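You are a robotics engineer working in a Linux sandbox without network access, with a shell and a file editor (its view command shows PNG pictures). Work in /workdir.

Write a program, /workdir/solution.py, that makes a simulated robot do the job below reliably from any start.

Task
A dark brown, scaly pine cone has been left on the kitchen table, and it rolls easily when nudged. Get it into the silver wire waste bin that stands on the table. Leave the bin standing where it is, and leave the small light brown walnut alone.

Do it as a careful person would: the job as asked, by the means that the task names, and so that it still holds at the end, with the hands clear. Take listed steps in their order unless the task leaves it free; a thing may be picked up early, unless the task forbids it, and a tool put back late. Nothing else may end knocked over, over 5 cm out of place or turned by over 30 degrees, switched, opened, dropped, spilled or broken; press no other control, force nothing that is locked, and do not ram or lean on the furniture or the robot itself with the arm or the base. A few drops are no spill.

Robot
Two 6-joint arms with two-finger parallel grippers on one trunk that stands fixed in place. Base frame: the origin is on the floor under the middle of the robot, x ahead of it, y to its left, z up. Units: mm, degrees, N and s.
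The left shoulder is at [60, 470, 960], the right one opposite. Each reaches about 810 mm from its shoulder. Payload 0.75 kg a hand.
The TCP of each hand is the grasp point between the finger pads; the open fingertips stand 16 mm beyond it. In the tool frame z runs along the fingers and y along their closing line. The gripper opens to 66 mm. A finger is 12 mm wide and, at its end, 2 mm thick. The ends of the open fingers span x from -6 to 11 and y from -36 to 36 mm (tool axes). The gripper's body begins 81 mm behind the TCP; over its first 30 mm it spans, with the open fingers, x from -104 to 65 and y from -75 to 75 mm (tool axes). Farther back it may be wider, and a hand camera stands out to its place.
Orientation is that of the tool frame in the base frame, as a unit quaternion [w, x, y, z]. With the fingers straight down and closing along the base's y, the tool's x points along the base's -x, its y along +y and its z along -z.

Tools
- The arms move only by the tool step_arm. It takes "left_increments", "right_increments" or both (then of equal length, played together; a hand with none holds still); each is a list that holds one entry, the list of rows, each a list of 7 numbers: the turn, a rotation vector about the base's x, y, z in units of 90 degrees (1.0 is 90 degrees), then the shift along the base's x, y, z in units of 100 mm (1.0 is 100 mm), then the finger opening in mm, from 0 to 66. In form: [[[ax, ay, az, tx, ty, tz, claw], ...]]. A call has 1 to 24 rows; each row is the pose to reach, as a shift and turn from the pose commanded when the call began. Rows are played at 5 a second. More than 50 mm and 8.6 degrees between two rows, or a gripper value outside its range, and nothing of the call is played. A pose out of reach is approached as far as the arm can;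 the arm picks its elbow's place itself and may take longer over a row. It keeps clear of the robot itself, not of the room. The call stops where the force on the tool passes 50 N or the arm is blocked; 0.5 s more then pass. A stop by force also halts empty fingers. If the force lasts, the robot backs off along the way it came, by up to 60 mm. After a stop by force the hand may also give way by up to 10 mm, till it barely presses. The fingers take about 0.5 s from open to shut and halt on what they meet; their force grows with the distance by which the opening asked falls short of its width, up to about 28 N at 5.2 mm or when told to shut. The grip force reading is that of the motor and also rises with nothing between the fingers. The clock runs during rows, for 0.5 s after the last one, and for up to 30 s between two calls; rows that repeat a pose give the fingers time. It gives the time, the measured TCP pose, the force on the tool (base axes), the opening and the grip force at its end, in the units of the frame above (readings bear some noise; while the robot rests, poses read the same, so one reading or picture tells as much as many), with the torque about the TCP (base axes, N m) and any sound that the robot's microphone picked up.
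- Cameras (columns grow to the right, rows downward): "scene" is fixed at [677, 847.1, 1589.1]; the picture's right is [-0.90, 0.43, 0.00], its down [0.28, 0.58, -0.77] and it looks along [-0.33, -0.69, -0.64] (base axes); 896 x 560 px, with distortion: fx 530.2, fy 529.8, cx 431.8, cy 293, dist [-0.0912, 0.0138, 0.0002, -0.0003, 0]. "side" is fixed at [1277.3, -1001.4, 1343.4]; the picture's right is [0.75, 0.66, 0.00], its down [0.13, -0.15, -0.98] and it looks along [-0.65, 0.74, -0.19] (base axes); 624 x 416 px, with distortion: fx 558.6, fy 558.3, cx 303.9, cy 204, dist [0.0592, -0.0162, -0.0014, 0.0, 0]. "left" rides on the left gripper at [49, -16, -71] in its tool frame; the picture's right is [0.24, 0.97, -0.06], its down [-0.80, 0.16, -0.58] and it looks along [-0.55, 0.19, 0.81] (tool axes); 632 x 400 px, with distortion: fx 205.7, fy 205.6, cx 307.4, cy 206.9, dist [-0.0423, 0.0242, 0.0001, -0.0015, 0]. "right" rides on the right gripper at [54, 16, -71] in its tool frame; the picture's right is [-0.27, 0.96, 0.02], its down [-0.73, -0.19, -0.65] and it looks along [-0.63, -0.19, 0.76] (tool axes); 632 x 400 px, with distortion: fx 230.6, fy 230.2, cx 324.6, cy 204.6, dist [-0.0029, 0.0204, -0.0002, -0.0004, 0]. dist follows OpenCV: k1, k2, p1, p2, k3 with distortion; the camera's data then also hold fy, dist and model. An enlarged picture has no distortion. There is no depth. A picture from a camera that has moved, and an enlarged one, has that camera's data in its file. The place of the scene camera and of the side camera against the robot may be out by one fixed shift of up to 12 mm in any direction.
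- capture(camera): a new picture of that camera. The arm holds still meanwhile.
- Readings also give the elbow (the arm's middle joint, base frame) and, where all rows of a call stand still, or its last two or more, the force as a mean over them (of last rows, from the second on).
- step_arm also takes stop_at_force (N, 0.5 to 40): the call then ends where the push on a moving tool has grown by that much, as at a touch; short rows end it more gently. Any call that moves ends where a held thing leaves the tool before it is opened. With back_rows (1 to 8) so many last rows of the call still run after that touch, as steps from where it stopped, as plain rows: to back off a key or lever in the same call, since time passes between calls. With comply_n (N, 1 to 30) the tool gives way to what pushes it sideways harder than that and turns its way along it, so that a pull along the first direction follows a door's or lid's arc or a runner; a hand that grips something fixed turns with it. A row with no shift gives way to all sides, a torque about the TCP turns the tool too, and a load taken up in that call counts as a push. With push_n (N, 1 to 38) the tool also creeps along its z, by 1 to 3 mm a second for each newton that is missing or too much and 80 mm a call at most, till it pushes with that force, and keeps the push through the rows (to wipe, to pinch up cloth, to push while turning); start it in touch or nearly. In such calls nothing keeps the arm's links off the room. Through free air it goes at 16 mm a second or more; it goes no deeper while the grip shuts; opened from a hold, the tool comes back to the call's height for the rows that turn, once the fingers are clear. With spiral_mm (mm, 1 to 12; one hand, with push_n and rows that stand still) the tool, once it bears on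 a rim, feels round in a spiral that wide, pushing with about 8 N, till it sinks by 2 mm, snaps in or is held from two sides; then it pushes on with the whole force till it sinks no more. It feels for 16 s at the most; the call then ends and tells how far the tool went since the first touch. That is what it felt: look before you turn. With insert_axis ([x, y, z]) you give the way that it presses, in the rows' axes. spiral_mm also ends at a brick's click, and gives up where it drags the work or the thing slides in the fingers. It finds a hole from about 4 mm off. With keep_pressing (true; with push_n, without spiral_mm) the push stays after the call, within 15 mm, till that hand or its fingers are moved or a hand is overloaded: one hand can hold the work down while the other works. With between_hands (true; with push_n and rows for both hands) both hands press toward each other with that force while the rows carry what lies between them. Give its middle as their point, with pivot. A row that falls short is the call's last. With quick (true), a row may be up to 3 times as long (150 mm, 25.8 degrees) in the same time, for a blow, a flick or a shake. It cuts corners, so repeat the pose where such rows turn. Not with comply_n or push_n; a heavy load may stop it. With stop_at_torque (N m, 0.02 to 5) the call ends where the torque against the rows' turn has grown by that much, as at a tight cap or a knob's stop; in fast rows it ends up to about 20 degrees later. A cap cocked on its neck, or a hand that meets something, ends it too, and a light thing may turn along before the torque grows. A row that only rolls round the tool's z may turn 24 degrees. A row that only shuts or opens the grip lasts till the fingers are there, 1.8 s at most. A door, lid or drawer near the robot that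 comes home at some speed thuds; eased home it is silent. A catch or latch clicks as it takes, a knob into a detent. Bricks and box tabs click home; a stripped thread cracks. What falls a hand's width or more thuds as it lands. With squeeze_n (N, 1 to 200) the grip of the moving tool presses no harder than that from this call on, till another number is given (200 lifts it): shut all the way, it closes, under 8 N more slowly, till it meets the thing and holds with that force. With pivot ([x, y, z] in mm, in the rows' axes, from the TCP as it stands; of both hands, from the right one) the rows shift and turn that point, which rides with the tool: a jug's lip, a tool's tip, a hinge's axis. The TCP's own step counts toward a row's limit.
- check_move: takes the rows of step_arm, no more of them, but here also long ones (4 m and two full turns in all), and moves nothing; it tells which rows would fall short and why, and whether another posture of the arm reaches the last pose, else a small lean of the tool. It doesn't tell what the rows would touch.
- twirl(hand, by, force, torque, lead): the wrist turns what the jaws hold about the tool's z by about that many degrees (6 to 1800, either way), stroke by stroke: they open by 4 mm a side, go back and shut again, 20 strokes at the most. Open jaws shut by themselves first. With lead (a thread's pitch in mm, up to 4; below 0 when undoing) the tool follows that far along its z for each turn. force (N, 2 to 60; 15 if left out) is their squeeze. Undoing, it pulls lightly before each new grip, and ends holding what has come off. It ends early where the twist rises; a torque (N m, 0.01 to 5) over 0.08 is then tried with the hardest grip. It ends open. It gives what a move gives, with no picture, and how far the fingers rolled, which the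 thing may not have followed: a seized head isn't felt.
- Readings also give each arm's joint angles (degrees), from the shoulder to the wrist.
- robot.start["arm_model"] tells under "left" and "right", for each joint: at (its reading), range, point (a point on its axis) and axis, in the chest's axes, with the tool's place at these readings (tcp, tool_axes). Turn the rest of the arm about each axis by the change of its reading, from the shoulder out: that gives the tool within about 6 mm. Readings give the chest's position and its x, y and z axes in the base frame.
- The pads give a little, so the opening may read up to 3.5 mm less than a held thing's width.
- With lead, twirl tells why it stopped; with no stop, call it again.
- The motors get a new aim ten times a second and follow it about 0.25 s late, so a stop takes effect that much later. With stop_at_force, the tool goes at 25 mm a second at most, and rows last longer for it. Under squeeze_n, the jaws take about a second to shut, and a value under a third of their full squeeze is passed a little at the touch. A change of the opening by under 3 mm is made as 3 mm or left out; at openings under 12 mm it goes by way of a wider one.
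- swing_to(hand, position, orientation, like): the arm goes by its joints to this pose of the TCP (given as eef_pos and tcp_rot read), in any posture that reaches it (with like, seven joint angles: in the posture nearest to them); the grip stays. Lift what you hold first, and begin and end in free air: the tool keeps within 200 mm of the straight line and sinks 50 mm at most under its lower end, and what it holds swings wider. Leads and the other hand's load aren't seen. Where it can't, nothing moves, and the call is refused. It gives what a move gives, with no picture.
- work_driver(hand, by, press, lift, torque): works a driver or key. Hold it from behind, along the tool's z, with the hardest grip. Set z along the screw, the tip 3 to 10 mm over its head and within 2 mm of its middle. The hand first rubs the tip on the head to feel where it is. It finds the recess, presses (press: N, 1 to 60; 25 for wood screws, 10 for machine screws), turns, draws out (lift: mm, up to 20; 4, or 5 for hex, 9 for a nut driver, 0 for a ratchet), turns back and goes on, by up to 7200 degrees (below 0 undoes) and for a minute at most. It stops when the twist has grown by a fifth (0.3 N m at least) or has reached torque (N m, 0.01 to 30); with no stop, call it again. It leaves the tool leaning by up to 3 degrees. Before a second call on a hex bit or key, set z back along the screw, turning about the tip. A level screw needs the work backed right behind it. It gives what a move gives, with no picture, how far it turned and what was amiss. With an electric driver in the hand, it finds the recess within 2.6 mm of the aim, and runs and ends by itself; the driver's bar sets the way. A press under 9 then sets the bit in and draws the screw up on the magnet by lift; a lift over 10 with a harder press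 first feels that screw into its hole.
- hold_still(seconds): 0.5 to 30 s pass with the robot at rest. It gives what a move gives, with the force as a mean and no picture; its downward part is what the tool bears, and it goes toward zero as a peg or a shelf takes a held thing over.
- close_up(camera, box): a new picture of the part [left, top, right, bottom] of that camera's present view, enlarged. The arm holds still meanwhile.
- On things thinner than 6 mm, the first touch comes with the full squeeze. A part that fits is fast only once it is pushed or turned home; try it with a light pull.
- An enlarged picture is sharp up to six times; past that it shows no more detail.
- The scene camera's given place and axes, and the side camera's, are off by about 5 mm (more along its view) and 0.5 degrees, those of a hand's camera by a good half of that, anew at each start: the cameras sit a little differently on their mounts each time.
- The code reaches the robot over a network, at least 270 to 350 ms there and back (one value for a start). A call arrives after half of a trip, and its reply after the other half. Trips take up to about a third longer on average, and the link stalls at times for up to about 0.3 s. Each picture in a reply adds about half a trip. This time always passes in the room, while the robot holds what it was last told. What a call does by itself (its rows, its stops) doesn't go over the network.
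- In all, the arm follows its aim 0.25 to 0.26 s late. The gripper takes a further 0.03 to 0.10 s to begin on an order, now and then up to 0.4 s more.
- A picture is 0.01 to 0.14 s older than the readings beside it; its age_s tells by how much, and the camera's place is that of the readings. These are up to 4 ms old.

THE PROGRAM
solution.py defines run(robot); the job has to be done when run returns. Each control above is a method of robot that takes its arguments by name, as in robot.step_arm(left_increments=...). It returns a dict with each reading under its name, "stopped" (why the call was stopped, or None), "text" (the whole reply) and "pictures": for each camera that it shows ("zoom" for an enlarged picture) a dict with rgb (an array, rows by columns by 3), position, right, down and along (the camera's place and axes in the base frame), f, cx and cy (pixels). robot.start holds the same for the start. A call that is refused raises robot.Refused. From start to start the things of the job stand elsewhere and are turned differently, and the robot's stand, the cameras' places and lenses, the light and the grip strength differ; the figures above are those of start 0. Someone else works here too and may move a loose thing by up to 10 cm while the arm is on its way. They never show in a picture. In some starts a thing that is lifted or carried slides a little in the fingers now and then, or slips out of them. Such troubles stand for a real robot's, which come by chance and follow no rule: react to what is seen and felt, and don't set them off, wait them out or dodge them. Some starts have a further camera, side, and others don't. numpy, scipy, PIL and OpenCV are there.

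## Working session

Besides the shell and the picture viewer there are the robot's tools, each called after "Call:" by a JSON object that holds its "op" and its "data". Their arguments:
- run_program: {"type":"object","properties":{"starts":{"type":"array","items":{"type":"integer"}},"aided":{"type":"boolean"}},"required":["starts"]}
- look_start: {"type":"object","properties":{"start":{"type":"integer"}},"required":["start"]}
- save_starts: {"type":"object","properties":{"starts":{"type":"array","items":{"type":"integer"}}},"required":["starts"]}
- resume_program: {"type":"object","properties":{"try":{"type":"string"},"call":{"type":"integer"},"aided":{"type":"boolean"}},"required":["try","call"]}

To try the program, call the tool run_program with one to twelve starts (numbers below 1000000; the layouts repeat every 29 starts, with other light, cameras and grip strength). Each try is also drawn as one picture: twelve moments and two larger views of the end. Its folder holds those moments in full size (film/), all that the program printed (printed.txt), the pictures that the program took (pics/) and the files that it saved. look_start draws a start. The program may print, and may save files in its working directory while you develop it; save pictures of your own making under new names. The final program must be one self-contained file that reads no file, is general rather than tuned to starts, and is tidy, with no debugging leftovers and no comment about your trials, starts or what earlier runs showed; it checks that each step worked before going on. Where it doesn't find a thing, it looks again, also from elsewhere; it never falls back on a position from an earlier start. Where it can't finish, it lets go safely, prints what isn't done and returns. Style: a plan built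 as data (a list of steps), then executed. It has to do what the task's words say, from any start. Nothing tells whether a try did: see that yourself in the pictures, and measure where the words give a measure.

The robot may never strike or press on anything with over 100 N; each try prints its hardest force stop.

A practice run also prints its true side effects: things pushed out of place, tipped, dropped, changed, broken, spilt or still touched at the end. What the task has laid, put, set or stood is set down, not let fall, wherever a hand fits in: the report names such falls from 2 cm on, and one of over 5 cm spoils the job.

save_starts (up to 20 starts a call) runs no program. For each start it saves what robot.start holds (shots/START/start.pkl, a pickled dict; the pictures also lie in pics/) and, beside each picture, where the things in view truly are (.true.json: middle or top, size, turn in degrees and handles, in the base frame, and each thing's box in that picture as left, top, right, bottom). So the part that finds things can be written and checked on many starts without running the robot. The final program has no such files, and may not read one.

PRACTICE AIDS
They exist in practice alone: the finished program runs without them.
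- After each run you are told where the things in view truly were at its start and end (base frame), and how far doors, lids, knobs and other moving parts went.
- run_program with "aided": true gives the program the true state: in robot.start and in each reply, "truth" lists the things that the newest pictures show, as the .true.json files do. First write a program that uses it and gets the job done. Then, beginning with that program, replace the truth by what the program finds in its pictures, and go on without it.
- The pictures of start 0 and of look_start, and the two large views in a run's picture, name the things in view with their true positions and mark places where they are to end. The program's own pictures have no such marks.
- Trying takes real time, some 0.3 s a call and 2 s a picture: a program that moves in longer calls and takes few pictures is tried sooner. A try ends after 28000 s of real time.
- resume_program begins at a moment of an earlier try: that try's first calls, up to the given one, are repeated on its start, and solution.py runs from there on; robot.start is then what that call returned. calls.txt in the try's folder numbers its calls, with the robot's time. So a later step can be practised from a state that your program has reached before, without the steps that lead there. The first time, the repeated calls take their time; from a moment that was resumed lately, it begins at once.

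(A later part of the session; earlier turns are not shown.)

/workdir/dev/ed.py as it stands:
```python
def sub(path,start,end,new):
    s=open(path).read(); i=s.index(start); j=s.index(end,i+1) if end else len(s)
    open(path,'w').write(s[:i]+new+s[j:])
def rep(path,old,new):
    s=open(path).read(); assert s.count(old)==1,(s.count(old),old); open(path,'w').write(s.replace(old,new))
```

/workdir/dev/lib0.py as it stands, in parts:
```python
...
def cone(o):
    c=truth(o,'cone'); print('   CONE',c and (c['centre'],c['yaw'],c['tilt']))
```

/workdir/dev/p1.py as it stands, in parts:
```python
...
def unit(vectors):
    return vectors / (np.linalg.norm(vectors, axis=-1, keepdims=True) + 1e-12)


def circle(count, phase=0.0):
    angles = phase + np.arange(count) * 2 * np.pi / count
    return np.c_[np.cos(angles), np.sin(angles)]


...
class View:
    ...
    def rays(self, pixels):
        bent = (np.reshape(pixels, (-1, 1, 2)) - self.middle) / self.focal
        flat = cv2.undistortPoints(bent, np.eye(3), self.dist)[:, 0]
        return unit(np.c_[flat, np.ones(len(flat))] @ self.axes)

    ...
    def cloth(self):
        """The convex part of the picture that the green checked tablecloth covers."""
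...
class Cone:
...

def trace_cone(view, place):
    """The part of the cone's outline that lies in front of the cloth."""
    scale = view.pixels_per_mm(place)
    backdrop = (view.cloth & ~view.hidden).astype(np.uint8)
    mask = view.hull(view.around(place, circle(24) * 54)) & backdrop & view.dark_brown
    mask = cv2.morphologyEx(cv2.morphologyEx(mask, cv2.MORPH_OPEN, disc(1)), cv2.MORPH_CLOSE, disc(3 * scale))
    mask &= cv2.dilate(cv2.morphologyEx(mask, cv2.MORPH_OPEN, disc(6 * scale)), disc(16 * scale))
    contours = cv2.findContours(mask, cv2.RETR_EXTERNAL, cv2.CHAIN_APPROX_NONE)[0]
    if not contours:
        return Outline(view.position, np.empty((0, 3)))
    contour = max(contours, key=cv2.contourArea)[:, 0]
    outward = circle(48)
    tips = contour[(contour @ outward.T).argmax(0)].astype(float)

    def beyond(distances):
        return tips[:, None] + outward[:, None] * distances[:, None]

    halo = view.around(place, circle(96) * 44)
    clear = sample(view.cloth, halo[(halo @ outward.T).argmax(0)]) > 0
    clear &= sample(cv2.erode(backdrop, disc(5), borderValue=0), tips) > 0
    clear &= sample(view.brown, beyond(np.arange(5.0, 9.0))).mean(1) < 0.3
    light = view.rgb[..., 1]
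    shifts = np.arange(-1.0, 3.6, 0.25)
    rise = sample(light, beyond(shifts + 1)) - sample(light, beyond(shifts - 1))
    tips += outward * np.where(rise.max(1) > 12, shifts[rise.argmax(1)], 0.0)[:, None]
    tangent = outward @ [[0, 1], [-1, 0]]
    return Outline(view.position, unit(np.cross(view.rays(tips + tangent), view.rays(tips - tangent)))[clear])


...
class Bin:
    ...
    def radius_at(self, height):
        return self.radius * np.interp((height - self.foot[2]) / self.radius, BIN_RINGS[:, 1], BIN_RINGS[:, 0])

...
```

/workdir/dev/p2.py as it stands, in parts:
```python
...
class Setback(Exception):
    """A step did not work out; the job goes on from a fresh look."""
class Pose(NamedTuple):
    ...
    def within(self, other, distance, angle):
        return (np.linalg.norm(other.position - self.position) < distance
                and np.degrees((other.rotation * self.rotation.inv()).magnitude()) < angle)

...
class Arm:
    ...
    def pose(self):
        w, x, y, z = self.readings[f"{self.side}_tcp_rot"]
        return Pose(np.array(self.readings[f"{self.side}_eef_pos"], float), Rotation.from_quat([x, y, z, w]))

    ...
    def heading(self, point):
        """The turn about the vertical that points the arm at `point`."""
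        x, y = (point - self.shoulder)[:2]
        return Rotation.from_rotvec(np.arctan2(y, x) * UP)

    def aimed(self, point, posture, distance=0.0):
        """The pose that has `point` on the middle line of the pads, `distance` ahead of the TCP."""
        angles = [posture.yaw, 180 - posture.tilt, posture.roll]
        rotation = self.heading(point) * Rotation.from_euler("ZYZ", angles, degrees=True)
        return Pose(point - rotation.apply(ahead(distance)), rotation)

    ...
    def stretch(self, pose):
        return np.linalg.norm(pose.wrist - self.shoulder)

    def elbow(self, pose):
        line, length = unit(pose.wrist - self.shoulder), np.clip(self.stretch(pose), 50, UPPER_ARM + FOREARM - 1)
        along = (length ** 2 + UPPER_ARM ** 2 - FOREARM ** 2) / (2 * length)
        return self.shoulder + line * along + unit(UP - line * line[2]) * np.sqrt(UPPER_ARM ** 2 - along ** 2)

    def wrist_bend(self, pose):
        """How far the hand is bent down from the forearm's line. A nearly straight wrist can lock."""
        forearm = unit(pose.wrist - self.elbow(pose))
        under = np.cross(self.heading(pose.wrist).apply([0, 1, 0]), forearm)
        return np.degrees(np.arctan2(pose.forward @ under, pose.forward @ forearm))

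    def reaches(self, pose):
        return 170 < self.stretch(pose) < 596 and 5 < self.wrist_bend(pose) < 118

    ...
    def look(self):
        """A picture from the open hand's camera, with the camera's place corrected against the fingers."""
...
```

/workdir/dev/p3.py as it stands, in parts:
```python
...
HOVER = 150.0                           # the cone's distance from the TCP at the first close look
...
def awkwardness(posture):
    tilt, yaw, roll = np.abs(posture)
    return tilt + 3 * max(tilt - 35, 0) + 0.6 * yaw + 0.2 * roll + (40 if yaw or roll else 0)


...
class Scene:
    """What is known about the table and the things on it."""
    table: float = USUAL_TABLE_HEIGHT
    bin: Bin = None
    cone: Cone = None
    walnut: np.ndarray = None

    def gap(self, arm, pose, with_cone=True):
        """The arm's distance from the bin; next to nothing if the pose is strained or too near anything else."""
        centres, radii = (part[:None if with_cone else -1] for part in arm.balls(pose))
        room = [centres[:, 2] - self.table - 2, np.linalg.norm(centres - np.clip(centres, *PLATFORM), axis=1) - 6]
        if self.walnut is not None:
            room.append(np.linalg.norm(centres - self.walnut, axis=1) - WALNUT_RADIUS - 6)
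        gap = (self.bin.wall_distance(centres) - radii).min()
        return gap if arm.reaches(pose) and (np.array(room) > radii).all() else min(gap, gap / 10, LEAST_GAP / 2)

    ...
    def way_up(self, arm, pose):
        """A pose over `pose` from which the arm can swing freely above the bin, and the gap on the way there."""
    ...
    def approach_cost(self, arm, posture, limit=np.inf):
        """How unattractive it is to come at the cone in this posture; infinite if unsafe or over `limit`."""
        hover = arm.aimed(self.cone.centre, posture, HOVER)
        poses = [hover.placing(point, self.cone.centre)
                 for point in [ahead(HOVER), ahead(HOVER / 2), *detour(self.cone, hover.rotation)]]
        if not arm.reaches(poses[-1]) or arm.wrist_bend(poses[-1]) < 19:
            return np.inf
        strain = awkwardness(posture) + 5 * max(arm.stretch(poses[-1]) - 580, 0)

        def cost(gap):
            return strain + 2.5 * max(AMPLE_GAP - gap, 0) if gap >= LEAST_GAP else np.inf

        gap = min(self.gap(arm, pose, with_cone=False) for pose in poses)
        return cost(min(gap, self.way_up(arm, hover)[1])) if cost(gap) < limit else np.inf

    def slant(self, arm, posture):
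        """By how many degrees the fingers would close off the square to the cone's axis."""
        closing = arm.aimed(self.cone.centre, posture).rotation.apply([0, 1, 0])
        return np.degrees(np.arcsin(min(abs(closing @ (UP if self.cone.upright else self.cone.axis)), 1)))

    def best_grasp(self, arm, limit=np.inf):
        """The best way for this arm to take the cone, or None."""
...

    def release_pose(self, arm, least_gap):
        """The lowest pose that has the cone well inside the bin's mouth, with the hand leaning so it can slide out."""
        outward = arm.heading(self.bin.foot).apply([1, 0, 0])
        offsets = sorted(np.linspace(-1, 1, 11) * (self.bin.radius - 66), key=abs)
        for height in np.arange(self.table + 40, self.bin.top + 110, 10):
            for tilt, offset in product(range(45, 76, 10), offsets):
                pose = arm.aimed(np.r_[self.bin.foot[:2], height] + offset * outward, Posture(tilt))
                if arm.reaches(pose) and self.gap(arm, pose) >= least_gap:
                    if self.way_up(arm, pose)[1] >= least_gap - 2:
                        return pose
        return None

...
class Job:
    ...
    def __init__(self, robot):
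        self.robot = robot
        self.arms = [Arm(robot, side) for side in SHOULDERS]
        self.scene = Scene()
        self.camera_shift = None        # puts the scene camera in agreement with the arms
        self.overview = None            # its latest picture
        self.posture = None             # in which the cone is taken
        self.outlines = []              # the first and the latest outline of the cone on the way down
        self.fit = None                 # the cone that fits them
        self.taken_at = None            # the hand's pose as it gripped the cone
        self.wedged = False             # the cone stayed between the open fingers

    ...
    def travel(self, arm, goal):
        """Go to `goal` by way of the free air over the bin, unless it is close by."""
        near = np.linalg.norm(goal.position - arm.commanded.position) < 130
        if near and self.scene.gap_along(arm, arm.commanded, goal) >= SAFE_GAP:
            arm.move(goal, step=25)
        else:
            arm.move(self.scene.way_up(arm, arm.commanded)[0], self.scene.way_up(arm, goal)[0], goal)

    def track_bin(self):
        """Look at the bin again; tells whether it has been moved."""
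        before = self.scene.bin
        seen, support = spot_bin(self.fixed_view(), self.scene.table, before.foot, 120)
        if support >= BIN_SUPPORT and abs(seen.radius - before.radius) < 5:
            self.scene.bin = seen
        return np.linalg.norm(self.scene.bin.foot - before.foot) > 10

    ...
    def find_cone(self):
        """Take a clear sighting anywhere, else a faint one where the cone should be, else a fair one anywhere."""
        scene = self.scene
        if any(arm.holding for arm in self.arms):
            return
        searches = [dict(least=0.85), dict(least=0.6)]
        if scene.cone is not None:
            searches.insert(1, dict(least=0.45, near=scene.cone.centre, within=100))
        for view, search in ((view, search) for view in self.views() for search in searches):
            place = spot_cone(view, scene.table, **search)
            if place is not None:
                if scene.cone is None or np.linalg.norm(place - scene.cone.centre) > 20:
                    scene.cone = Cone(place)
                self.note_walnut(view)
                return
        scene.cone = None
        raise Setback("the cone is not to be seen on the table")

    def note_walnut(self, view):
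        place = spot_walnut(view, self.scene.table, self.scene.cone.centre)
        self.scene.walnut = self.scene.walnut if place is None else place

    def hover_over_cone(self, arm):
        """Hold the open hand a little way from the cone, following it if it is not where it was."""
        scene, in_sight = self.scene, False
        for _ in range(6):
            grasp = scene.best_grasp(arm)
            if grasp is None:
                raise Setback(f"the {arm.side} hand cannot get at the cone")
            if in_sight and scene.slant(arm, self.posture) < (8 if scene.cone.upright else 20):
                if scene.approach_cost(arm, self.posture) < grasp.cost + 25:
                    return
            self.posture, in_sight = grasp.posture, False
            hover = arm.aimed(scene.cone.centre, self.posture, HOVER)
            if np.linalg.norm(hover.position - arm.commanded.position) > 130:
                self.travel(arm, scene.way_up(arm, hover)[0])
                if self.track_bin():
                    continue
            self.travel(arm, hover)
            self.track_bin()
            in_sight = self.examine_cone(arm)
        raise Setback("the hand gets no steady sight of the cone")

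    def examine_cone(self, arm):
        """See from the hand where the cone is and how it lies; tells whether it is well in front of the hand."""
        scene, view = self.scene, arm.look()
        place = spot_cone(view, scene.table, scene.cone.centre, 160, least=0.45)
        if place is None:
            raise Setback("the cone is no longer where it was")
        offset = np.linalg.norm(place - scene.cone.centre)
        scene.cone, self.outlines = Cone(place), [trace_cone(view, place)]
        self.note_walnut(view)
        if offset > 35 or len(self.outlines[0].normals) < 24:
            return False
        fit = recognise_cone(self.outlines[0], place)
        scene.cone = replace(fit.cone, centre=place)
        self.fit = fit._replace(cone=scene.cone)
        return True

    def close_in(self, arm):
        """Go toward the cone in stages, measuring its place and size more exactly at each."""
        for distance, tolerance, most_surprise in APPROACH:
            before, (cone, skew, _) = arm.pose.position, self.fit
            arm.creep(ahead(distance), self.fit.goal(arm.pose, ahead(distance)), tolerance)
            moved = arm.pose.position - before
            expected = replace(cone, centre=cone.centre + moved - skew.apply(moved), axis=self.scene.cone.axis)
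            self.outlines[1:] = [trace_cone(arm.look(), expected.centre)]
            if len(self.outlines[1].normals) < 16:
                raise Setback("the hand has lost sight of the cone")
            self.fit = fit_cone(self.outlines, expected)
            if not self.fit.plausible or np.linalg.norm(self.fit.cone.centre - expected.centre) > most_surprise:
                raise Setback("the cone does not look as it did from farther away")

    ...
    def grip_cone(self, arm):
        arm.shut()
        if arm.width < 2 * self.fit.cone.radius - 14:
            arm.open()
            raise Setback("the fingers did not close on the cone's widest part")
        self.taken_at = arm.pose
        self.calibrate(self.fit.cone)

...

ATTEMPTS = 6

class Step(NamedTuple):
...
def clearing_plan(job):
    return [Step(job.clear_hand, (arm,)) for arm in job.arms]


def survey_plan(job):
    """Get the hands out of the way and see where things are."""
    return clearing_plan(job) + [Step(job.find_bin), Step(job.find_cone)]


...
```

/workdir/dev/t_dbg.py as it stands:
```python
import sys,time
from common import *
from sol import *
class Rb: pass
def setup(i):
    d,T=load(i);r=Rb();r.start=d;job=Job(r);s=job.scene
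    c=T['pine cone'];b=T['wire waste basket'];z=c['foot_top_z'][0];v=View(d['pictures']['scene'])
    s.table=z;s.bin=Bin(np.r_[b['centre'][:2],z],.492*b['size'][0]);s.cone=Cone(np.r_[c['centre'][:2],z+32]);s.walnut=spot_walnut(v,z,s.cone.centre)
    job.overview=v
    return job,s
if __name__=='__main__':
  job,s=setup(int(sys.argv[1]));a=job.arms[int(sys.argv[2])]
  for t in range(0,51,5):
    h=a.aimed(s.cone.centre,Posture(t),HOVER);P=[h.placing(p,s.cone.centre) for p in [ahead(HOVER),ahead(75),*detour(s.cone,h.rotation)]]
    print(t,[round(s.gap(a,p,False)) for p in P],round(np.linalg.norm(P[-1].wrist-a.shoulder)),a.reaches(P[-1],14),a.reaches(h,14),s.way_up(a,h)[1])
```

View /workdir/dev/v.png

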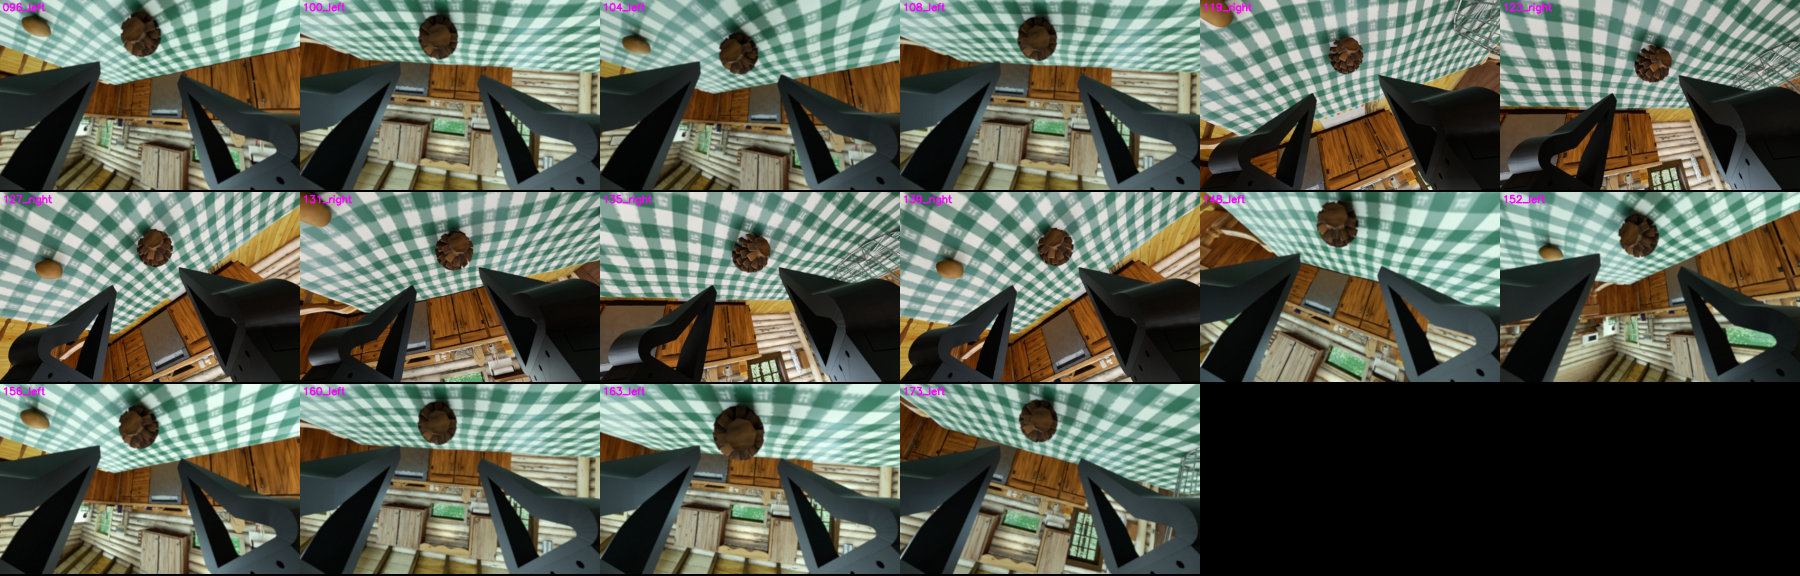

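```bash
cd /workdir/dev && python - <<'E'
from ed import *
P='p1.py'
rep(P,'''def trace_cone(view, place):
    """The part of the cone's outline that lies in front of the cloth."""''','''def trace_cone(view, place, walnut):
    """The part of the cone's outline that lies in front of bare cloth."""''')
rep(P,"""    light = view.rgb[..., 1]
""","""    if walnut is not None:
        clear &= np.linalg.norm(np.cross(view.rays(tips), walnut - view.position), axis=1) > 36
    light = view.rgb[..., 1]
""")
P='p2.py'
sub(P,"    def wrist_bend(self","    def reaches",'''    def wrist_bend(self, pose):
        """How far the hand is bent down, or half as far aside, from the forearm. A nearly straight wrist can lock."""
        forearm, sideways = unit(pose.wrist - self.elbow(pose)), self.heading(pose.wrist).apply([0, 1, 0])
        along, aside, down = np.array([forearm, sideways, np.cross(sideways, forearm)]) @ pose.forward
        return np.degrees(np.arctan2(down + 0.5 * abs(aside), along))

''')
P='p3.py'
rep(P,"    walnut: np.ndarray = None\n","    walnut: np.ndarray = None\n    shunned: list = field(default_factory=list)     # poses from which an approach to the cone came to nothing\n")
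rep(P,"        strain = awkwardness(posture) + 5 * max(arm.stretch(poses[-1]) - 580, 0)\n",
"""        strain = awkwardness(posture) + 5 * max(arm.stretch(poses[-1]) - 580, 0)
        strain += 50 * sum(hover.within(pose, 50, 25) for pose in self.shunned)
""")
rep(P,"""        self.posture = None             # in which the cone is taken
""","""        self.posture = None             # in which the cone is taken
        self.hover = None               # where the approach that is under way began
""")
sub(P,"    def hover_over_cone(self","    def examine_cone",'''    def hover_over_cone(self, arm):
        """Hold the open hand a little way from the cone, following it if it is not where it was."""
        scene = self.scene
        for patience in range(25, 151, 25):
            grasp = scene.best_grasp(arm)
            if grasp is None:
                raise Setback(f"the {arm.side} hand cannot get at the cone")
            self.posture, self.hover = grasp.posture, arm.aimed(scene.cone.centre, grasp.posture, HOVER)
            if np.linalg.norm(self.hover.position - arm.commanded.position) > 130:
                self.travel(arm, scene.way_up(arm, self.hover)[0])
                if self.track_bin():
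                    continue
            self.travel(arm, self.hover)
            self.track_bin()
            if self.examine_cone(arm) and scene.suits(arm, self.posture, patience):
                return
        raise Setback("the hand gets no steady sight of the cone")

    def shun_failed_approach(self):
        if self.hover is not None:
            self.scene.shunned.append(self.hover)
        self.hover = None

''')
rep(P,'''    def release_pose(self, arm, least_gap):''','''    def suits(self, arm, posture, margin):
        """Whether the cone can be taken in this posture, and in no other that is better by `margin`."""
        cost = self.approach_cost(arm, posture)
        return (cost < np.inf and self.slant(arm, posture) < (8 if self.cone.upright else 30)
                and self.best_grasp(arm, limit=cost - margin) is None)

    def release_pose(self, arm, least_gap):''')
rep(P,"[trace_cone(view, place)]\n        self.note_walnut(view)\n","[]\n        self.note_walnut(view)\n        self.outlines = [trace_cone(view, place, scene.walnut)]\n")
rep(P,"scene.cone, self.outlines = Cone(place), []\n","scene.cone = Cone(place)\n")
rep(P,"trace_cone(arm.look(), expected.centre)","trace_cone(arm.look(), expected.centre, self.scene.walnut)")
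rep(P,"        self.taken_at = arm.pose\n","        self.taken_at, self.hover = arm.pose, None\n")
rep(P,"clearing_plan(job) + [Step(job.find_bin), Step(job.find_cone)]","[Step(job.shun_failed_approach), *clearing_plan(job), Step(job.find_bin), Step(job.find_cone)]")
rep(P,"ATTEMPTS = 6","ATTEMPTS = 8")
E
./build.sh xlog.py xfault.py; python t_plan.py | cut -c1-110 | awk '{print}' | sed -E 's/ h[0-9]+ o-?[0-9]+ t[0-9]+//g' ; cat > t_cov2.py <<'E'
from t_dbg import *
from multiprocessing import Pool
def one(i):
    job,s=setup(i);c0=s.cone.centre.copy();o=[]
    a0=np.arctan2(*(c0-s.bin.foot)[1::-1])
    for extra in (3,15,35):
      o.append('| %d:'%extra)
      for da in (-0.7,0,0.7):
        r=s.bin.radius_at(c0[2])+32+extra
        c=np.r_[s.bin.foot[:2]+r*circle(1,a0+da)[0],c0[2]];s.cone=Cone(c)
        G=[g for a in job.arms if (g:=s.best_grasp(a))]
        o.append('-' if not G else '%d(%d,%d,%d)'%(min(G).cost,*min(G).posture))
    return i,*o
with Pool(2) as p:
    for r in p.imap(one,[0,2,4,5,7,9,12,14,18,24]): print(*r,flush=True)
E
OMP_NUM_THREADS=1 timeout 500 python t_cov2.py
```

```text
0 | l 639/502 (20, 20, 0, 0) | r 438/934 (0, 0, 0, 0) None 0.2s right
1 | l 723/501 None | r 680/831 (35, 35, 0, 0) None 0.3s right relay [360.    60.   789.72] 0.4s
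2 | l 577/666 (5, 5, 0, 0) | r 906/667 None 0.4s right
3 | l 740/667 None | r 372/770 (0, 0, 0, 0) 0.3s right
4 | l 596/451 (157, 35, 60, 0) | r 491/693 (85, 10, 0, 45) 1.0s right
5 | l 612/502 (39, 10, 0, 0) | r 564/818 (10, 10, 0, 0) 0.2s right
6 | l 611/634 (15, 15, 0, 0) | r 1052/588 None 0.4s right
7 | l 825/557 None | r 355/635 (0, 0, 0, 0) 0.3s right
8 | l 538/906 (0, 0, 0, 0) None | r 667/428 (30, 30, 0, 0) 0.1s right
9 | l 741/452 None | r 467/759 (0, 0, 0, 0) 0.3s right
10 | l 1014/843 None None | r 276/602 (0, 0, 0, 0) 0.3s right
11 | l 1327/1351 None None | r 636/486 (20, 20, 0, 0) 0.2s right
12 | l 492/678 (5, 5, 0, 0) | r 763/573 None 0.4s right
13 | l 546/440 (49, 0, 0, -45) | r 470/916 (49, 0, 0, 45) None 0.2s right
14 | l 718/519 (172, 45, 0, 0) | r 406/695 (0, 0, 0, 0) 0.5s right
15 | l 625/719 (20, 20, 0, 0) | r 801/1179 None None 0.4s right
16 | l 603/541 (10, 10, 0, 0) | r 472/856 (0, 0, 0, 0) None 0.2s right
17 | l 818/552 None | r 614/823 (15, 15, 0, 0) None 0.3s right relay [330.     0.   777.72] 0.0s
18 | l 580/446 (5, 5, 0, 0) | r 598/844 (10, 10, 0, 0) None 0.2s right
19 | l 831/496 None | r 270/704 (0, 0, 0, 0) 0.4s right
20 | l 702/579 (156, 50, 30, 0) | r 569/806 (5, 5, 0, 0) 0.3s right
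21 | l 727/555 None | r 411/689 (0, 0, 0, 0) 0.4s right
22 | l 502/700 (0, 0, 0, 0) | r 799/464 None 0.4s right
23 | l 578/477 (60, 5, 0, 75) | r 441/753 (55, 0, 0, -75) 0.4s right
24 | l 795/665 None | r 511/716 (19, 10, 0, 0) 0.5s right
25 | l 672/536 (30, 30, 0, 0) | r 489/840 (0, 0, 0, 0) None 0.2s right
26 | l 798/455 None | r 439/676 (0, 0, 0, 0) 0.4s right
27 | l 707/581 (93, 45, 0, 0) | r 621/885 (15, 15, 0, 0) None 0.3s right relay [330.     0.   788
28 | l 706/468 (177, 50, 30, 0) | r 625/825 (20, 20, 0, 0) None 0.3s right relay [330.     0.   7
0 | 3: - - - | 15: - - - | 35: 216(50,60,0) 228(45,60,0) -
2 | 3: - - - | 15: - - - | 35: - 211(45,-30,0) 229(45,-60,0)
4 | 3: - - - | 15: - - - | 35: - 229(45,60,0) 211(45,30,0)
5 | 3: - - - | 15: - - - | 35: 198(50,-30,0) 199(50,30,0) -
7 | 3: - - - | 15: - - - | 35: - 222(50,60,0) 218(50,60,0)
9 | 3: - - - | 15: - - - | 35: 211(45,-30,0) 198(50,30,0) -
12 | 3: - - - | 15: - - - | 35: - 217(50,-60,0) 229(45,-60,0)
14 | 3: - - - | 15: - - - | 35: - 229(45,60,0) 211(45,30,0)
18 | 3: - - - | 15: - - - | 35: 223(45,-30,0) 199(50,30,0) -
24 | 3: - - - | 15: - - - | 35: 226(50,60,0) 220(50,60,0) 232(50,30,0)
```

```bash
cd /workdir/dev; wc -l p1.py p2.py p3.py xlog.py xfault.py; cat build.sh; cat p1.py
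```

```text
  427 p1.py
  238 p2.py
  462 p3.py
   61 xlog.py
   30 xfault.py
 1218 total
#!/bin/bash
cd /workdir/dev
(cat p1.py; echo; echo; cat p2.py p3.py) > sol.py
cp sol.py ../solution.py
for x in "$@"; do cat $x >> ../solution.py; done
python -c "import ast;ast.parse(open('/workdir/solution.py').read())"
"""Get the pine cone into the wire waste bin, leaving the bin and the walnut where they are.

Units are millimetres and degrees; places are in the robot's base frame unless told otherwise.
"""
from dataclasses import dataclass, field, replace
from functools import cached_property
from itertools import product
from typing import Callable, NamedTuple

import cv2
import numpy as np
from scipy.ndimage import map_coordinates
from scipy.optimize import least_squares, minimize
from scipy.spatial.transform import Rotation

UP = np.array([0.0, 0.0, 1.0])
USUAL_TABLE_HEIGHT = 750.0      # only where the search begins: the real height is measured
WORK_AREA = ((150.0, 1000.0), (-1200.0, 1200.0))


def unit(vectors):
    return vectors / (np.linalg.norm(vectors, axis=-1, keepdims=True) + 1e-12)


def circle(count, phase=0.0):
    angles = phase + np.arange(count) * 2 * np.pi / count
    return np.c_[np.cos(angles), np.sin(angles)]


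def grid(*axes):
    return np.stack(np.meshgrid(*axes, indexing="ij"), -1).reshape(-1, len(axes)).astype(float)


def places(height, step, near=None, within=0.0):
    """Points on a level plane: over the whole work area, or round one place."""
    spans = WORK_AREA if near is None else [(v - within, v + within) for v in near[:2]]
    return grid(*[np.arange(low, high + 1, step) for low, high in spans], [height])


def climb(score, start, steps):
    """The parameters near `start` at which `score` is highest, and that score."""
    simplex = np.vstack([np.zeros(len(start)), np.eye(len(start))])
    best = minimize(lambda x: -score(start + x * steps), simplex[0], method="Nelder-Mead",
                    options=dict(initial_simplex=simplex, xatol=0.03, fatol=1e-3))
    return start + best.x * steps, -best.fun


# ------------------------------------------------------------------------------------ pictures

def sample(image, pixels):
    """Interpolated values of a one-channel image; zero outside it."""
    return map_coordinates(image, [pixels[..., 1], pixels[..., 0]], order=1, output=np.float32)


def disc(radius):
    return cv2.getStructuringElement(cv2.MORPH_ELLIPSE, (2 * int(radius) + 1,) * 2)


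class View:
    """A picture with its camera, and the colour classes that the cloth's white defines."""

    def __init__(self, picture):
        self.rgb = np.asarray(picture["rgb"], np.float32)
        self.size = np.array(self.rgb.shape[1::-1])
        self.position = np.array(picture["position"], float)
        self.axes = Rotation.from_matrix([picture[k] for k in ("right", "down", "along")]).as_matrix()
        self.focal = np.array([picture["f"], picture.get("fy", picture["f"])], float)
        self.middle = np.array([picture["cx"], picture["cy"]], float)
        self.dist = np.array(picture.get("dist", np.zeros(5)), float)
        self.hidden = np.zeros(self.size[::-1], bool)

    def project(self, points):
        seen = (np.asarray(points) - self.position) @ self.axes.T
        depth = np.maximum(seen[..., 2], 1.0)
        x, y = seen[..., 0] / depth, seen[..., 1] / depth
        k1, k2, p1, p2, k3 = self.dist
        r2 = np.minimum(x * x + y * y, np.sum((0.6 * self.size / self.focal) ** 2))
        radial = 1 + r2 * (k1 + r2 * (k2 + r2 * k3)) + np.clip(2 * (p1 * y + p2 * x), -0.1, 0.1)
        return np.stack([x * radial + p2 * r2, y * radial + p1 * r2], -1) * self.focal + self.middle

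    def rays(self, pixels):
        bent = (np.reshape(pixels, (-1, 1, 2)) - self.middle) / self.focal
        flat = cv2.undistortPoints(bent, np.eye(3), self.dist)[:, 0]
        return unit(np.c_[flat, np.ones(len(flat))] @ self.axes)

    def normals(self, points, directions):
        """Unit vectors in the picture, across the lines through `points` along `directions`."""
        along = unit(self.project(points + 0.1 * unit(directions)) - self.project(points))
        return np.stack([along[..., 1], -along[..., 0]], -1)

    def shows(self, pixels, margin=0):
        return np.all((pixels >= margin) & (pixels <= self.size - 1 - margin), -1)

    def pixels_per_mm(self, point):
        return self.focal[0] / max((point - self.position) @ self.axes[2], 50.0)

    def hull(self, pixels):
        mask = np.zeros(self.size[::-1], np.uint8)
        if len(pixels):
            cv2.fillConvexPoly(mask, cv2.convexHull(np.round(pixels).astype(np.int32)), 1)
        return mask > 0

    def around(self, points, offsets):
        """Pixels of `offsets` (mm, across the line of sight) round each of `points`."""
        sight = unit(points - self.position)
        right = unit(np.cross(self.axes[1], sight))
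        frame = np.stack([right, np.cross(sight, right)], -2)
        return self.project(points[..., None, :] + offsets @ frame)

    @cached_property
    def cloth(self):
        """The convex part of the picture that the green checked tablecloth covers."""
        red, green, blue = np.moveaxis(cv2.GaussianBlur(self.rgb, (0, 0), 0.8), -1, 0)
        greens = (green > 1.2 * red + 6) & (green > 0.9 * blue) & (blue > 0.85 * red)
        corners = self.project(places(USUAL_TABLE_HEIGHT, 20))
        greens &= self.hull(corners[self.shows(corners, -self.size[0])])
        square = 25 * self.focal[0] * max(-self.axes[2, 2], 0.4) / max(self.position[2] - USUAL_TABLE_HEIGHT, 120)
        density = cv2.blur(greens.astype(np.float32), (2 * int(square) + 1,) * 2)
        labels = cv2.connectedComponents((density > 0.08).astype(np.uint8))[1]
        sizes = np.bincount(labels[greens], minlength=labels.max() + 1)
        kept = greens & (labels > 0) & (sizes >= 0.1 * sizes.max())[labels]
        return self.hull(np.argwhere(kept)[:, ::-1])

    @cached_property
    def colours(self):
        """The picture as a share of the colour of the cloth's white squares."""
        smooth = cv2.GaussianBlur(self.rgb, (0, 0), 0.8)
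        cloth = smooth[self.cloth] if self.cloth.any() else np.full((1, 3), 210, np.float32)
        light = cloth.min(1)
        return smooth / np.maximum(np.median(cloth[light >= np.percentile(light, 90)], 0), 30)

    @cached_property
    def redness(self):
        red, green = self.colours[..., 0], self.colours[..., 1]
        return (red - green) / (red + green + 0.03)

    @cached_property
    def green(self):
        return (self.redness < -0.04) & (self.colours[..., 1] - self.colours[..., 0] > 0.035)

    @cached_property
    def brown(self):
        return (self.redness > 0.07) & ~self.hidden

    @cached_property
    def dark_brown(self):
        return self.brown & (self.colours[..., 0] < 0.62)


# ----------------------------------------------------------------------------- cone and walnut

USUAL_CONE_RADIUS = 32.0
# The cone's outline as (distance from its axis, height over its widest ring), in radii.
CONE_PROFILE = np.array([(0.36, -0.96), (0.70, -0.68), (0.87, -0.45), (0.97, -0.2), (1.0, 0.0),
                         (0.97, 0.24), (0.92, 0.42), (0.82, 0.66), (0.68, 0.9), (0.3, 1.35)])
DISC = np.vstack([circle(4) * 0.3, circle(9) * 0.65, circle(14) * 0.95])


@dataclass
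class Cone:
    centre: np.ndarray                  # the middle of its widest ring
    axis: np.ndarray = field(default_factory=UP.copy)
    radius: float = USUAL_CONE_RADIUS
    slimness: float = 1.0

    @property
    def upright(self):
        return self.axis[2] > 0.7

    @property
    def ring_height(self):
        return self.extent(-UP)

    def extent(self, directions):
        """How far the cone stands out from its centre along each unit direction."""
        along = np.asarray(directions) @ self.axis
        parts = np.stack([np.sqrt(np.maximum(1 - along ** 2, 0)), along * self.slimness], -1)
        return self.radius * (parts @ CONE_PROFILE.T).max(-1)


def spot_blob(view, points, colour, inner, outer):
    """The one of `points` that best looks like a disc of `colour` on the cloth, and how well."""
    likely = view.cloth & cv2.dilate(colour.astype(np.uint8), np.ones((7, 7)))
    points = points[sample(likely, view.project(points)) > 0]
    if not len(points):
        return None, 0.0
    ring = view.around(points, np.vstack([circle(20) * outer, circle(20, 0.15) * (outer + 8)]))
    filled = sample(colour, view.around(points, DISC * inner)).mean(1)
    on_cloth = np.minimum(sample(view.green, ring).mean(1) / 0.4, 1)
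    scores = on_cloth * (filled - 0.8 * sample(colour, ring).mean(1))
    best = points[scores.argmax()]
    equals = (scores >= scores.max() - 0.04) & (np.linalg.norm(points - best, axis=1) < outer)
    return points[equals].mean(0), scores.max()


def spot_cone(view, table, near=None, within=0.0, least=0.6):
    """Roughly where a picture shows the cone on the table, or None."""
    points = places(table + USUAL_CONE_RADIUS, 6, near, within)
    place, score = spot_blob(view, points, view.dark_brown, 25, 48)
    return place if score >= least else None


def spot_walnut(view, table, cone):
    """Where a picture shows the walnut, or None."""
    points = places(table + 16, 5, cone, 450)
    beside_cone = np.linalg.norm(np.cross(points - view.position, unit(cone - view.position)), axis=1) > 45
    place, score = spot_blob(view, points[beside_cone], view.brown, 13, 27)
    return place if score >= 0.6 else None


class Outline(NamedTuple):
    camera: np.ndarray
    normals: np.ndarray                 # of planes through the camera that touch the cone


def trace_cone(view, place, walnut):
    """The part of the cone's outline that lies in front of bare cloth."""
    scale = view.pixels_per_mm(place)
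    backdrop = (view.cloth & ~view.hidden).astype(np.uint8)
    mask = view.hull(view.around(place, circle(24) * 54)) & backdrop & view.dark_brown
    mask = cv2.morphologyEx(cv2.morphologyEx(mask, cv2.MORPH_OPEN, disc(1)), cv2.MORPH_CLOSE, disc(3 * scale))
    mask &= cv2.dilate(cv2.morphologyEx(mask, cv2.MORPH_OPEN, disc(6 * scale)), disc(16 * scale))
    contours = cv2.findContours(mask, cv2.RETR_EXTERNAL, cv2.CHAIN_APPROX_NONE)[0]
    if not contours:
        return Outline(view.position, np.empty((0, 3)))
    contour = max(contours, key=cv2.contourArea)[:, 0]
    outward = circle(48)
    tips = contour[(contour @ outward.T).argmax(0)].astype(float)

    def beyond(distances):
        return tips[:, None] + outward[:, None] * distances[:, None]

    halo = view.around(place, circle(96) * 44)
    clear = sample(view.cloth, halo[(halo @ outward.T).argmax(0)]) > 0
    clear &= sample(cv2.erode(backdrop, disc(5), borderValue=0), tips) > 0
    clear &= sample(view.brown, beyond(np.arange(5.0, 9.0))).mean(1) < 0.3
    if walnut is not None:
        clear &= np.linalg.norm(np.cross(view.rays(tips), walnut - view.position), axis=1) > 36
    light = view.rgb[..., 1]
    shifts = np.arange(-1.0, 3.6, 0.25)
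    rise = sample(light, beyond(shifts + 1)) - sample(light, beyond(shifts - 1))
    tips += outward * np.where(rise.max(1) > 12, shifts[rise.argmax(1)], 0.0)[:, None]
    tangent = outward @ [[0, 1], [-1, 0]]
    return Outline(view.position, unit(np.cross(view.rays(tips + tangent), view.rays(tips - tangent)))[clear])


class ConeFit(NamedTuple):
    cone: Cone                          # as it appears from the last outline's camera
    skew: Rotation                      # turns a move as the arm reads it into the move that its camera sees
    misfit: float

    @property
    def plausible(self):
        return self.misfit < 1.05 and self.skew.magnitude() < 0.17 and 26 < self.cone.radius < 38

    def goal(self, pose, tool_point):
        """Where a point of the tool, last seen from `pose`, has to be read so as to lie at the cone's centre."""
        start = pose.to_base(tool_point)
        return start + self.skew.inv().apply(self.cone.centre - start)


def fit_cone(outlines, guess):
    """The cone, lying or standing like `guess`, that fits outlines taken from a moving hand."""
    last = outlines[-1].camera

    def build(x):
        cone = Cone(guess.centre + x[:3], unit(guess.axis + x[3:6]), USUAL_CONE_RADIUS + x[6], 1 + x[7])
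        return cone, Rotation.from_rotvec(x[8:])

    def gaps(x):
        cone, skew = build(x)
        return np.concatenate([normals @ (cone.centre - last - skew.apply(camera - last)) + cone.extent(normals)
                               for camera, normals in outlines]) * USUAL_CONE_RADIUS / cone.radius

    give = np.r_[[100] * 3, [0.06, 0.06, 0.06] if guess.upright else [1.0, 1.0, 0.1], 3, 0.08, [0.1] * 3]
    fit = least_squares(lambda x: np.r_[np.arcsinh(gaps(x * give)), x], np.zeros(len(give)))
    return ConeFit(*build(fit.x * give), np.sqrt(2 * fit.cost / (len(fit.fun) - len(give))))


def recognise_cone(outline, place):
    """The cone that fits one outline best: standing, unless lying some way fits clearly better."""
    standing = fit_cone([outline], Cone(place))
    lying = min((fit_cone([outline], Cone(place, unit(np.r_[way, -0.3]))) for way in circle(6)), key=lambda f: f.misfit)
    return lying if lying.misfit < 0.7 * standing.misfit else standing


# ------------------------------------------------------------------------------------- fingers

# Edges round the tip of an open finger as its hand's camera sees them (tool frame, y mirrored).
FINGER_EDGES = np.array([[(-11.0, 35.7, -14.0), (-0.6, 33.0, 16.0)],
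                         [(-0.6, 33.0, 16.0), (9.1, 33.0, 16.0)],
                         [(9.1, 34.7, 16.0), (15.3, 47.3, -14.0)]])


def finger_mask(view, tcp, rotation):
    """The part of a hand camera's picture that the open fingers cover."""
    (left_root, left_tip), _, (right_tip, right_root) = FINGER_EDGES
    corners = np.array([left_tip, right_tip, 2.4 * left_root - 1.4 * left_tip, 2.4 * right_root - 1.4 * right_tip])
    left, right = [view.hull(view.project(tcp + rotation.apply(corners * [1, side, 1]))) for side in (-1, 1)]
    return cv2.dilate((left | right).astype(np.uint8), disc(6)) > 0


def camera_error(view, tcp, rotation):
    """How far a hand's camera sits from its stated place (tool frame), judged by the open fingers."""
    shares = np.linspace(0.08, 0.92, 10)[:, None]
    edges = [edge * [1, side, 1] for side in (-1, 1) for edge in FINGER_EDGES[:, ::side]]
    points = tcp + rotation.apply(np.vstack([a + shares * (b - a) for a, b in edges]))
    across = view.normals(points, rotation.apply(np.repeat([b - a for a, b in edges], len(shares), 0)))
    light = np.sqrt(cv2.GaussianBlur(view.rgb.max(2), (0, 0), 0.5))

    def contrast(shift, gap):
        pixels = view.project(points - rotation.apply(shift)[..., None, :])
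        return (sample(light, pixels + gap * across) - sample(light, pixels - gap * across)).mean(-1)

    shifts = grid(*[np.arange(-9, 10)] * 3)
    shift, score = climb(lambda s: contrast(s, 1.0), shifts[contrast(shifts, 2.5).argmax()], 0.7)
    return shift if score > 1.0 else None


# ----------------------------------------------------------------------------------------- bin

# The bin's wire rings as (radius, height), in rim radii, and the counts of its sides and uprights.
BIN_RINGS = np.array([(0.795, 0.02), (0.868, 0.775), (0.942, 1.56), (1.0, 2.125)])
BIN_SIDES, BIN_UPRIGHTS = 16, 22
BIN_SUPPORT = 0.09                      # the least mean line strength along the wires of a real bin


@dataclass
class Bin:
    foot: np.ndarray                    # the middle of its floor, on the table
    radius: float                       # of its rim

    @property
    def top(self):
        return self.foot[2] + BIN_RINGS[-1, 1] * self.radius

    def radius_at(self, height):
        return self.radius * np.interp((height - self.foot[2]) / self.radius, BIN_RINGS[:, 1], BIN_RINGS[:, 0])

    def holds(self, points):
        off_axis = np.linalg.norm(points[..., :2] - self.foot[:2], axis=-1)
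        return (off_axis < self.radius_at(points[..., 2])) & (points[..., 2] < self.top)

    def wall_distance(self, points):
        off_axis = np.linalg.norm(points[..., :2] - self.foot[:2], axis=-1)
        over = np.maximum(points[..., 2] - self.top, 0)
        return np.hypot(off_axis - 0.99 * self.radius_at(points[..., 2]), over) - 3.5


def bin_wires(turn=None):
    """Points and directions along the wires of a bin of radius 1; only its rings if the turn is unknown."""
    def corners(ring, count):
        return np.c_[ring[0] * circle(count, turn or 0.0), np.full(count, ring[1])]

    def along(starts, ends, count):
        shares = (np.arange(count)[:, None, None] + 0.5) / count
        return (starts + shares * (ends - starts)).reshape(-1, 3), np.tile(ends - starts, (count, 1))

    if turn is None:
        rings = [corners(ring * [0.99, 1], 36) for ring in BIN_RINGS]
        wires = [along(ring, np.roll(ring, 1, 0), 1) for ring in rings]
    else:
        rings = [corners(ring, BIN_SIDES) for ring in BIN_RINGS]
        wires = [along(ring, np.roll(ring, 1, 0), 5) for ring in rings]
        wires.append(along(corners(BIN_RINGS[0], BIN_UPRIGHTS), corners(BIN_RINGS[-1], BIN_UPRIGHTS), 10))
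    return [np.vstack(part) for part in zip(*wires)]


class WireMap:
    """How much each pixel looks like a thin line, for each direction of the line."""
    DIRECTIONS = 12

    def __init__(self, view, scale, slack):
        self.view = view
        image = cv2.GaussianBlur(np.log(view.rgb + 25), (0, 0), max(0.5, 0.8 * scale))
        half = max(1.8, 4 * scale)
        maps = []
        for normal in circle(2 * self.DIRECTIONS)[:self.DIRECTIONS]:
            tangent = half * np.array([-normal[1], normal[0]])
            line = sum(self.shifted(image, k * tangent) for k in (-1, -0.5, 0, 0.5, 1)) / 5
            sides = (line - self.shifted(line, half * normal)) * (line - self.shifted(line, -half * normal))
            maps.append(np.tanh(np.sqrt(np.maximum(sides.mean(2), 0)) / 0.12))
        maps = np.array(maps)
        self.maps = np.array([cv2.GaussianBlur(m, (0, 0), max(0.5, slack * scale)) for m in maps - maps.mean(0)])

    @staticmethod
    def shifted(image, by):
        return cv2.warpAffine(image, np.c_[np.eye(2), by], image.shape[1::-1], borderMode=cv2.BORDER_REPLICATE)

    def support(self, bins, wires):
        """Mean line strength along the wires of bins given as rows (x, y, z, radius)."""
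        points = bins[..., None, :3] + bins[..., None, 3:4] * wires[0]
        pixels, normals = self.view.project(points), self.view.normals(points, wires[1])
        angle = np.arctan2(normals[..., 1], normals[..., 0])
        layer = np.round(angle / np.pi * self.DIRECTIONS) % self.DIRECTIONS
        shown = self.view.shows(pixels)
        pixels[..., 1] += layer * self.view.size[1]
        values = sample(self.maps.reshape(-1, self.view.size[0]), pixels) * shown
        return values.sum(-1) / np.maximum(shown.sum(-1), 0.75 * shown.shape[-1])


def spot_bin(view, table, near=None, within=0.0):
    """The wire bin that a picture supports best, and how strongly."""
    feet = places(table, 8, near, within)
    feet = feet[view.shows(view.project(feet + 130 * UP))]
    if near is None:
        floor = np.c_[DISC * 130, np.zeros(len(DISC))]
        feet = feet[sample(view.green, view.project(feet[:, None] + floor)).mean(1) > 0.12]
    if not len(feet):
        return None, 0.0
    scale = view.pixels_per_mm(np.median(feet, 0) + 130 * UP)
    coarse, fine, rings = WireMap(view, scale, 3.0), WireMap(view, scale, 0.8), bin_wires()
    bins = np.vstack([np.c_[feet, np.full(len(feet), radius)] for radius in np.arange(108, 146, 4)])
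    scores = np.concatenate([coarse.support(part, rings) for part in np.array_split(bins, len(bins) // 2000 + 1)])

    def score(x, turned):
        return fine.support(np.r_[x[:2], table, x[2]], bin_wires(x[3]) if turned else rings)

    fits = []
    for rough in bins[np.argsort(-scores)[:8]]:
        x, _ = climb(lambda x: score(x, False), rough[[0, 1, 3]], np.array([3, 3, 1.5]))
        turn = max(np.arange(0, np.pi, 0.02), key=lambda t: score(np.r_[x, t], True))
        fits.append(climb(lambda x: score(x, True), np.r_[x, turn], np.array([1, 1, 0.5, 0.01])))
    x, best = max(fits, key=lambda fit: fit[1])
    return Bin(np.r_[x[:2], table], x[2]), best
```

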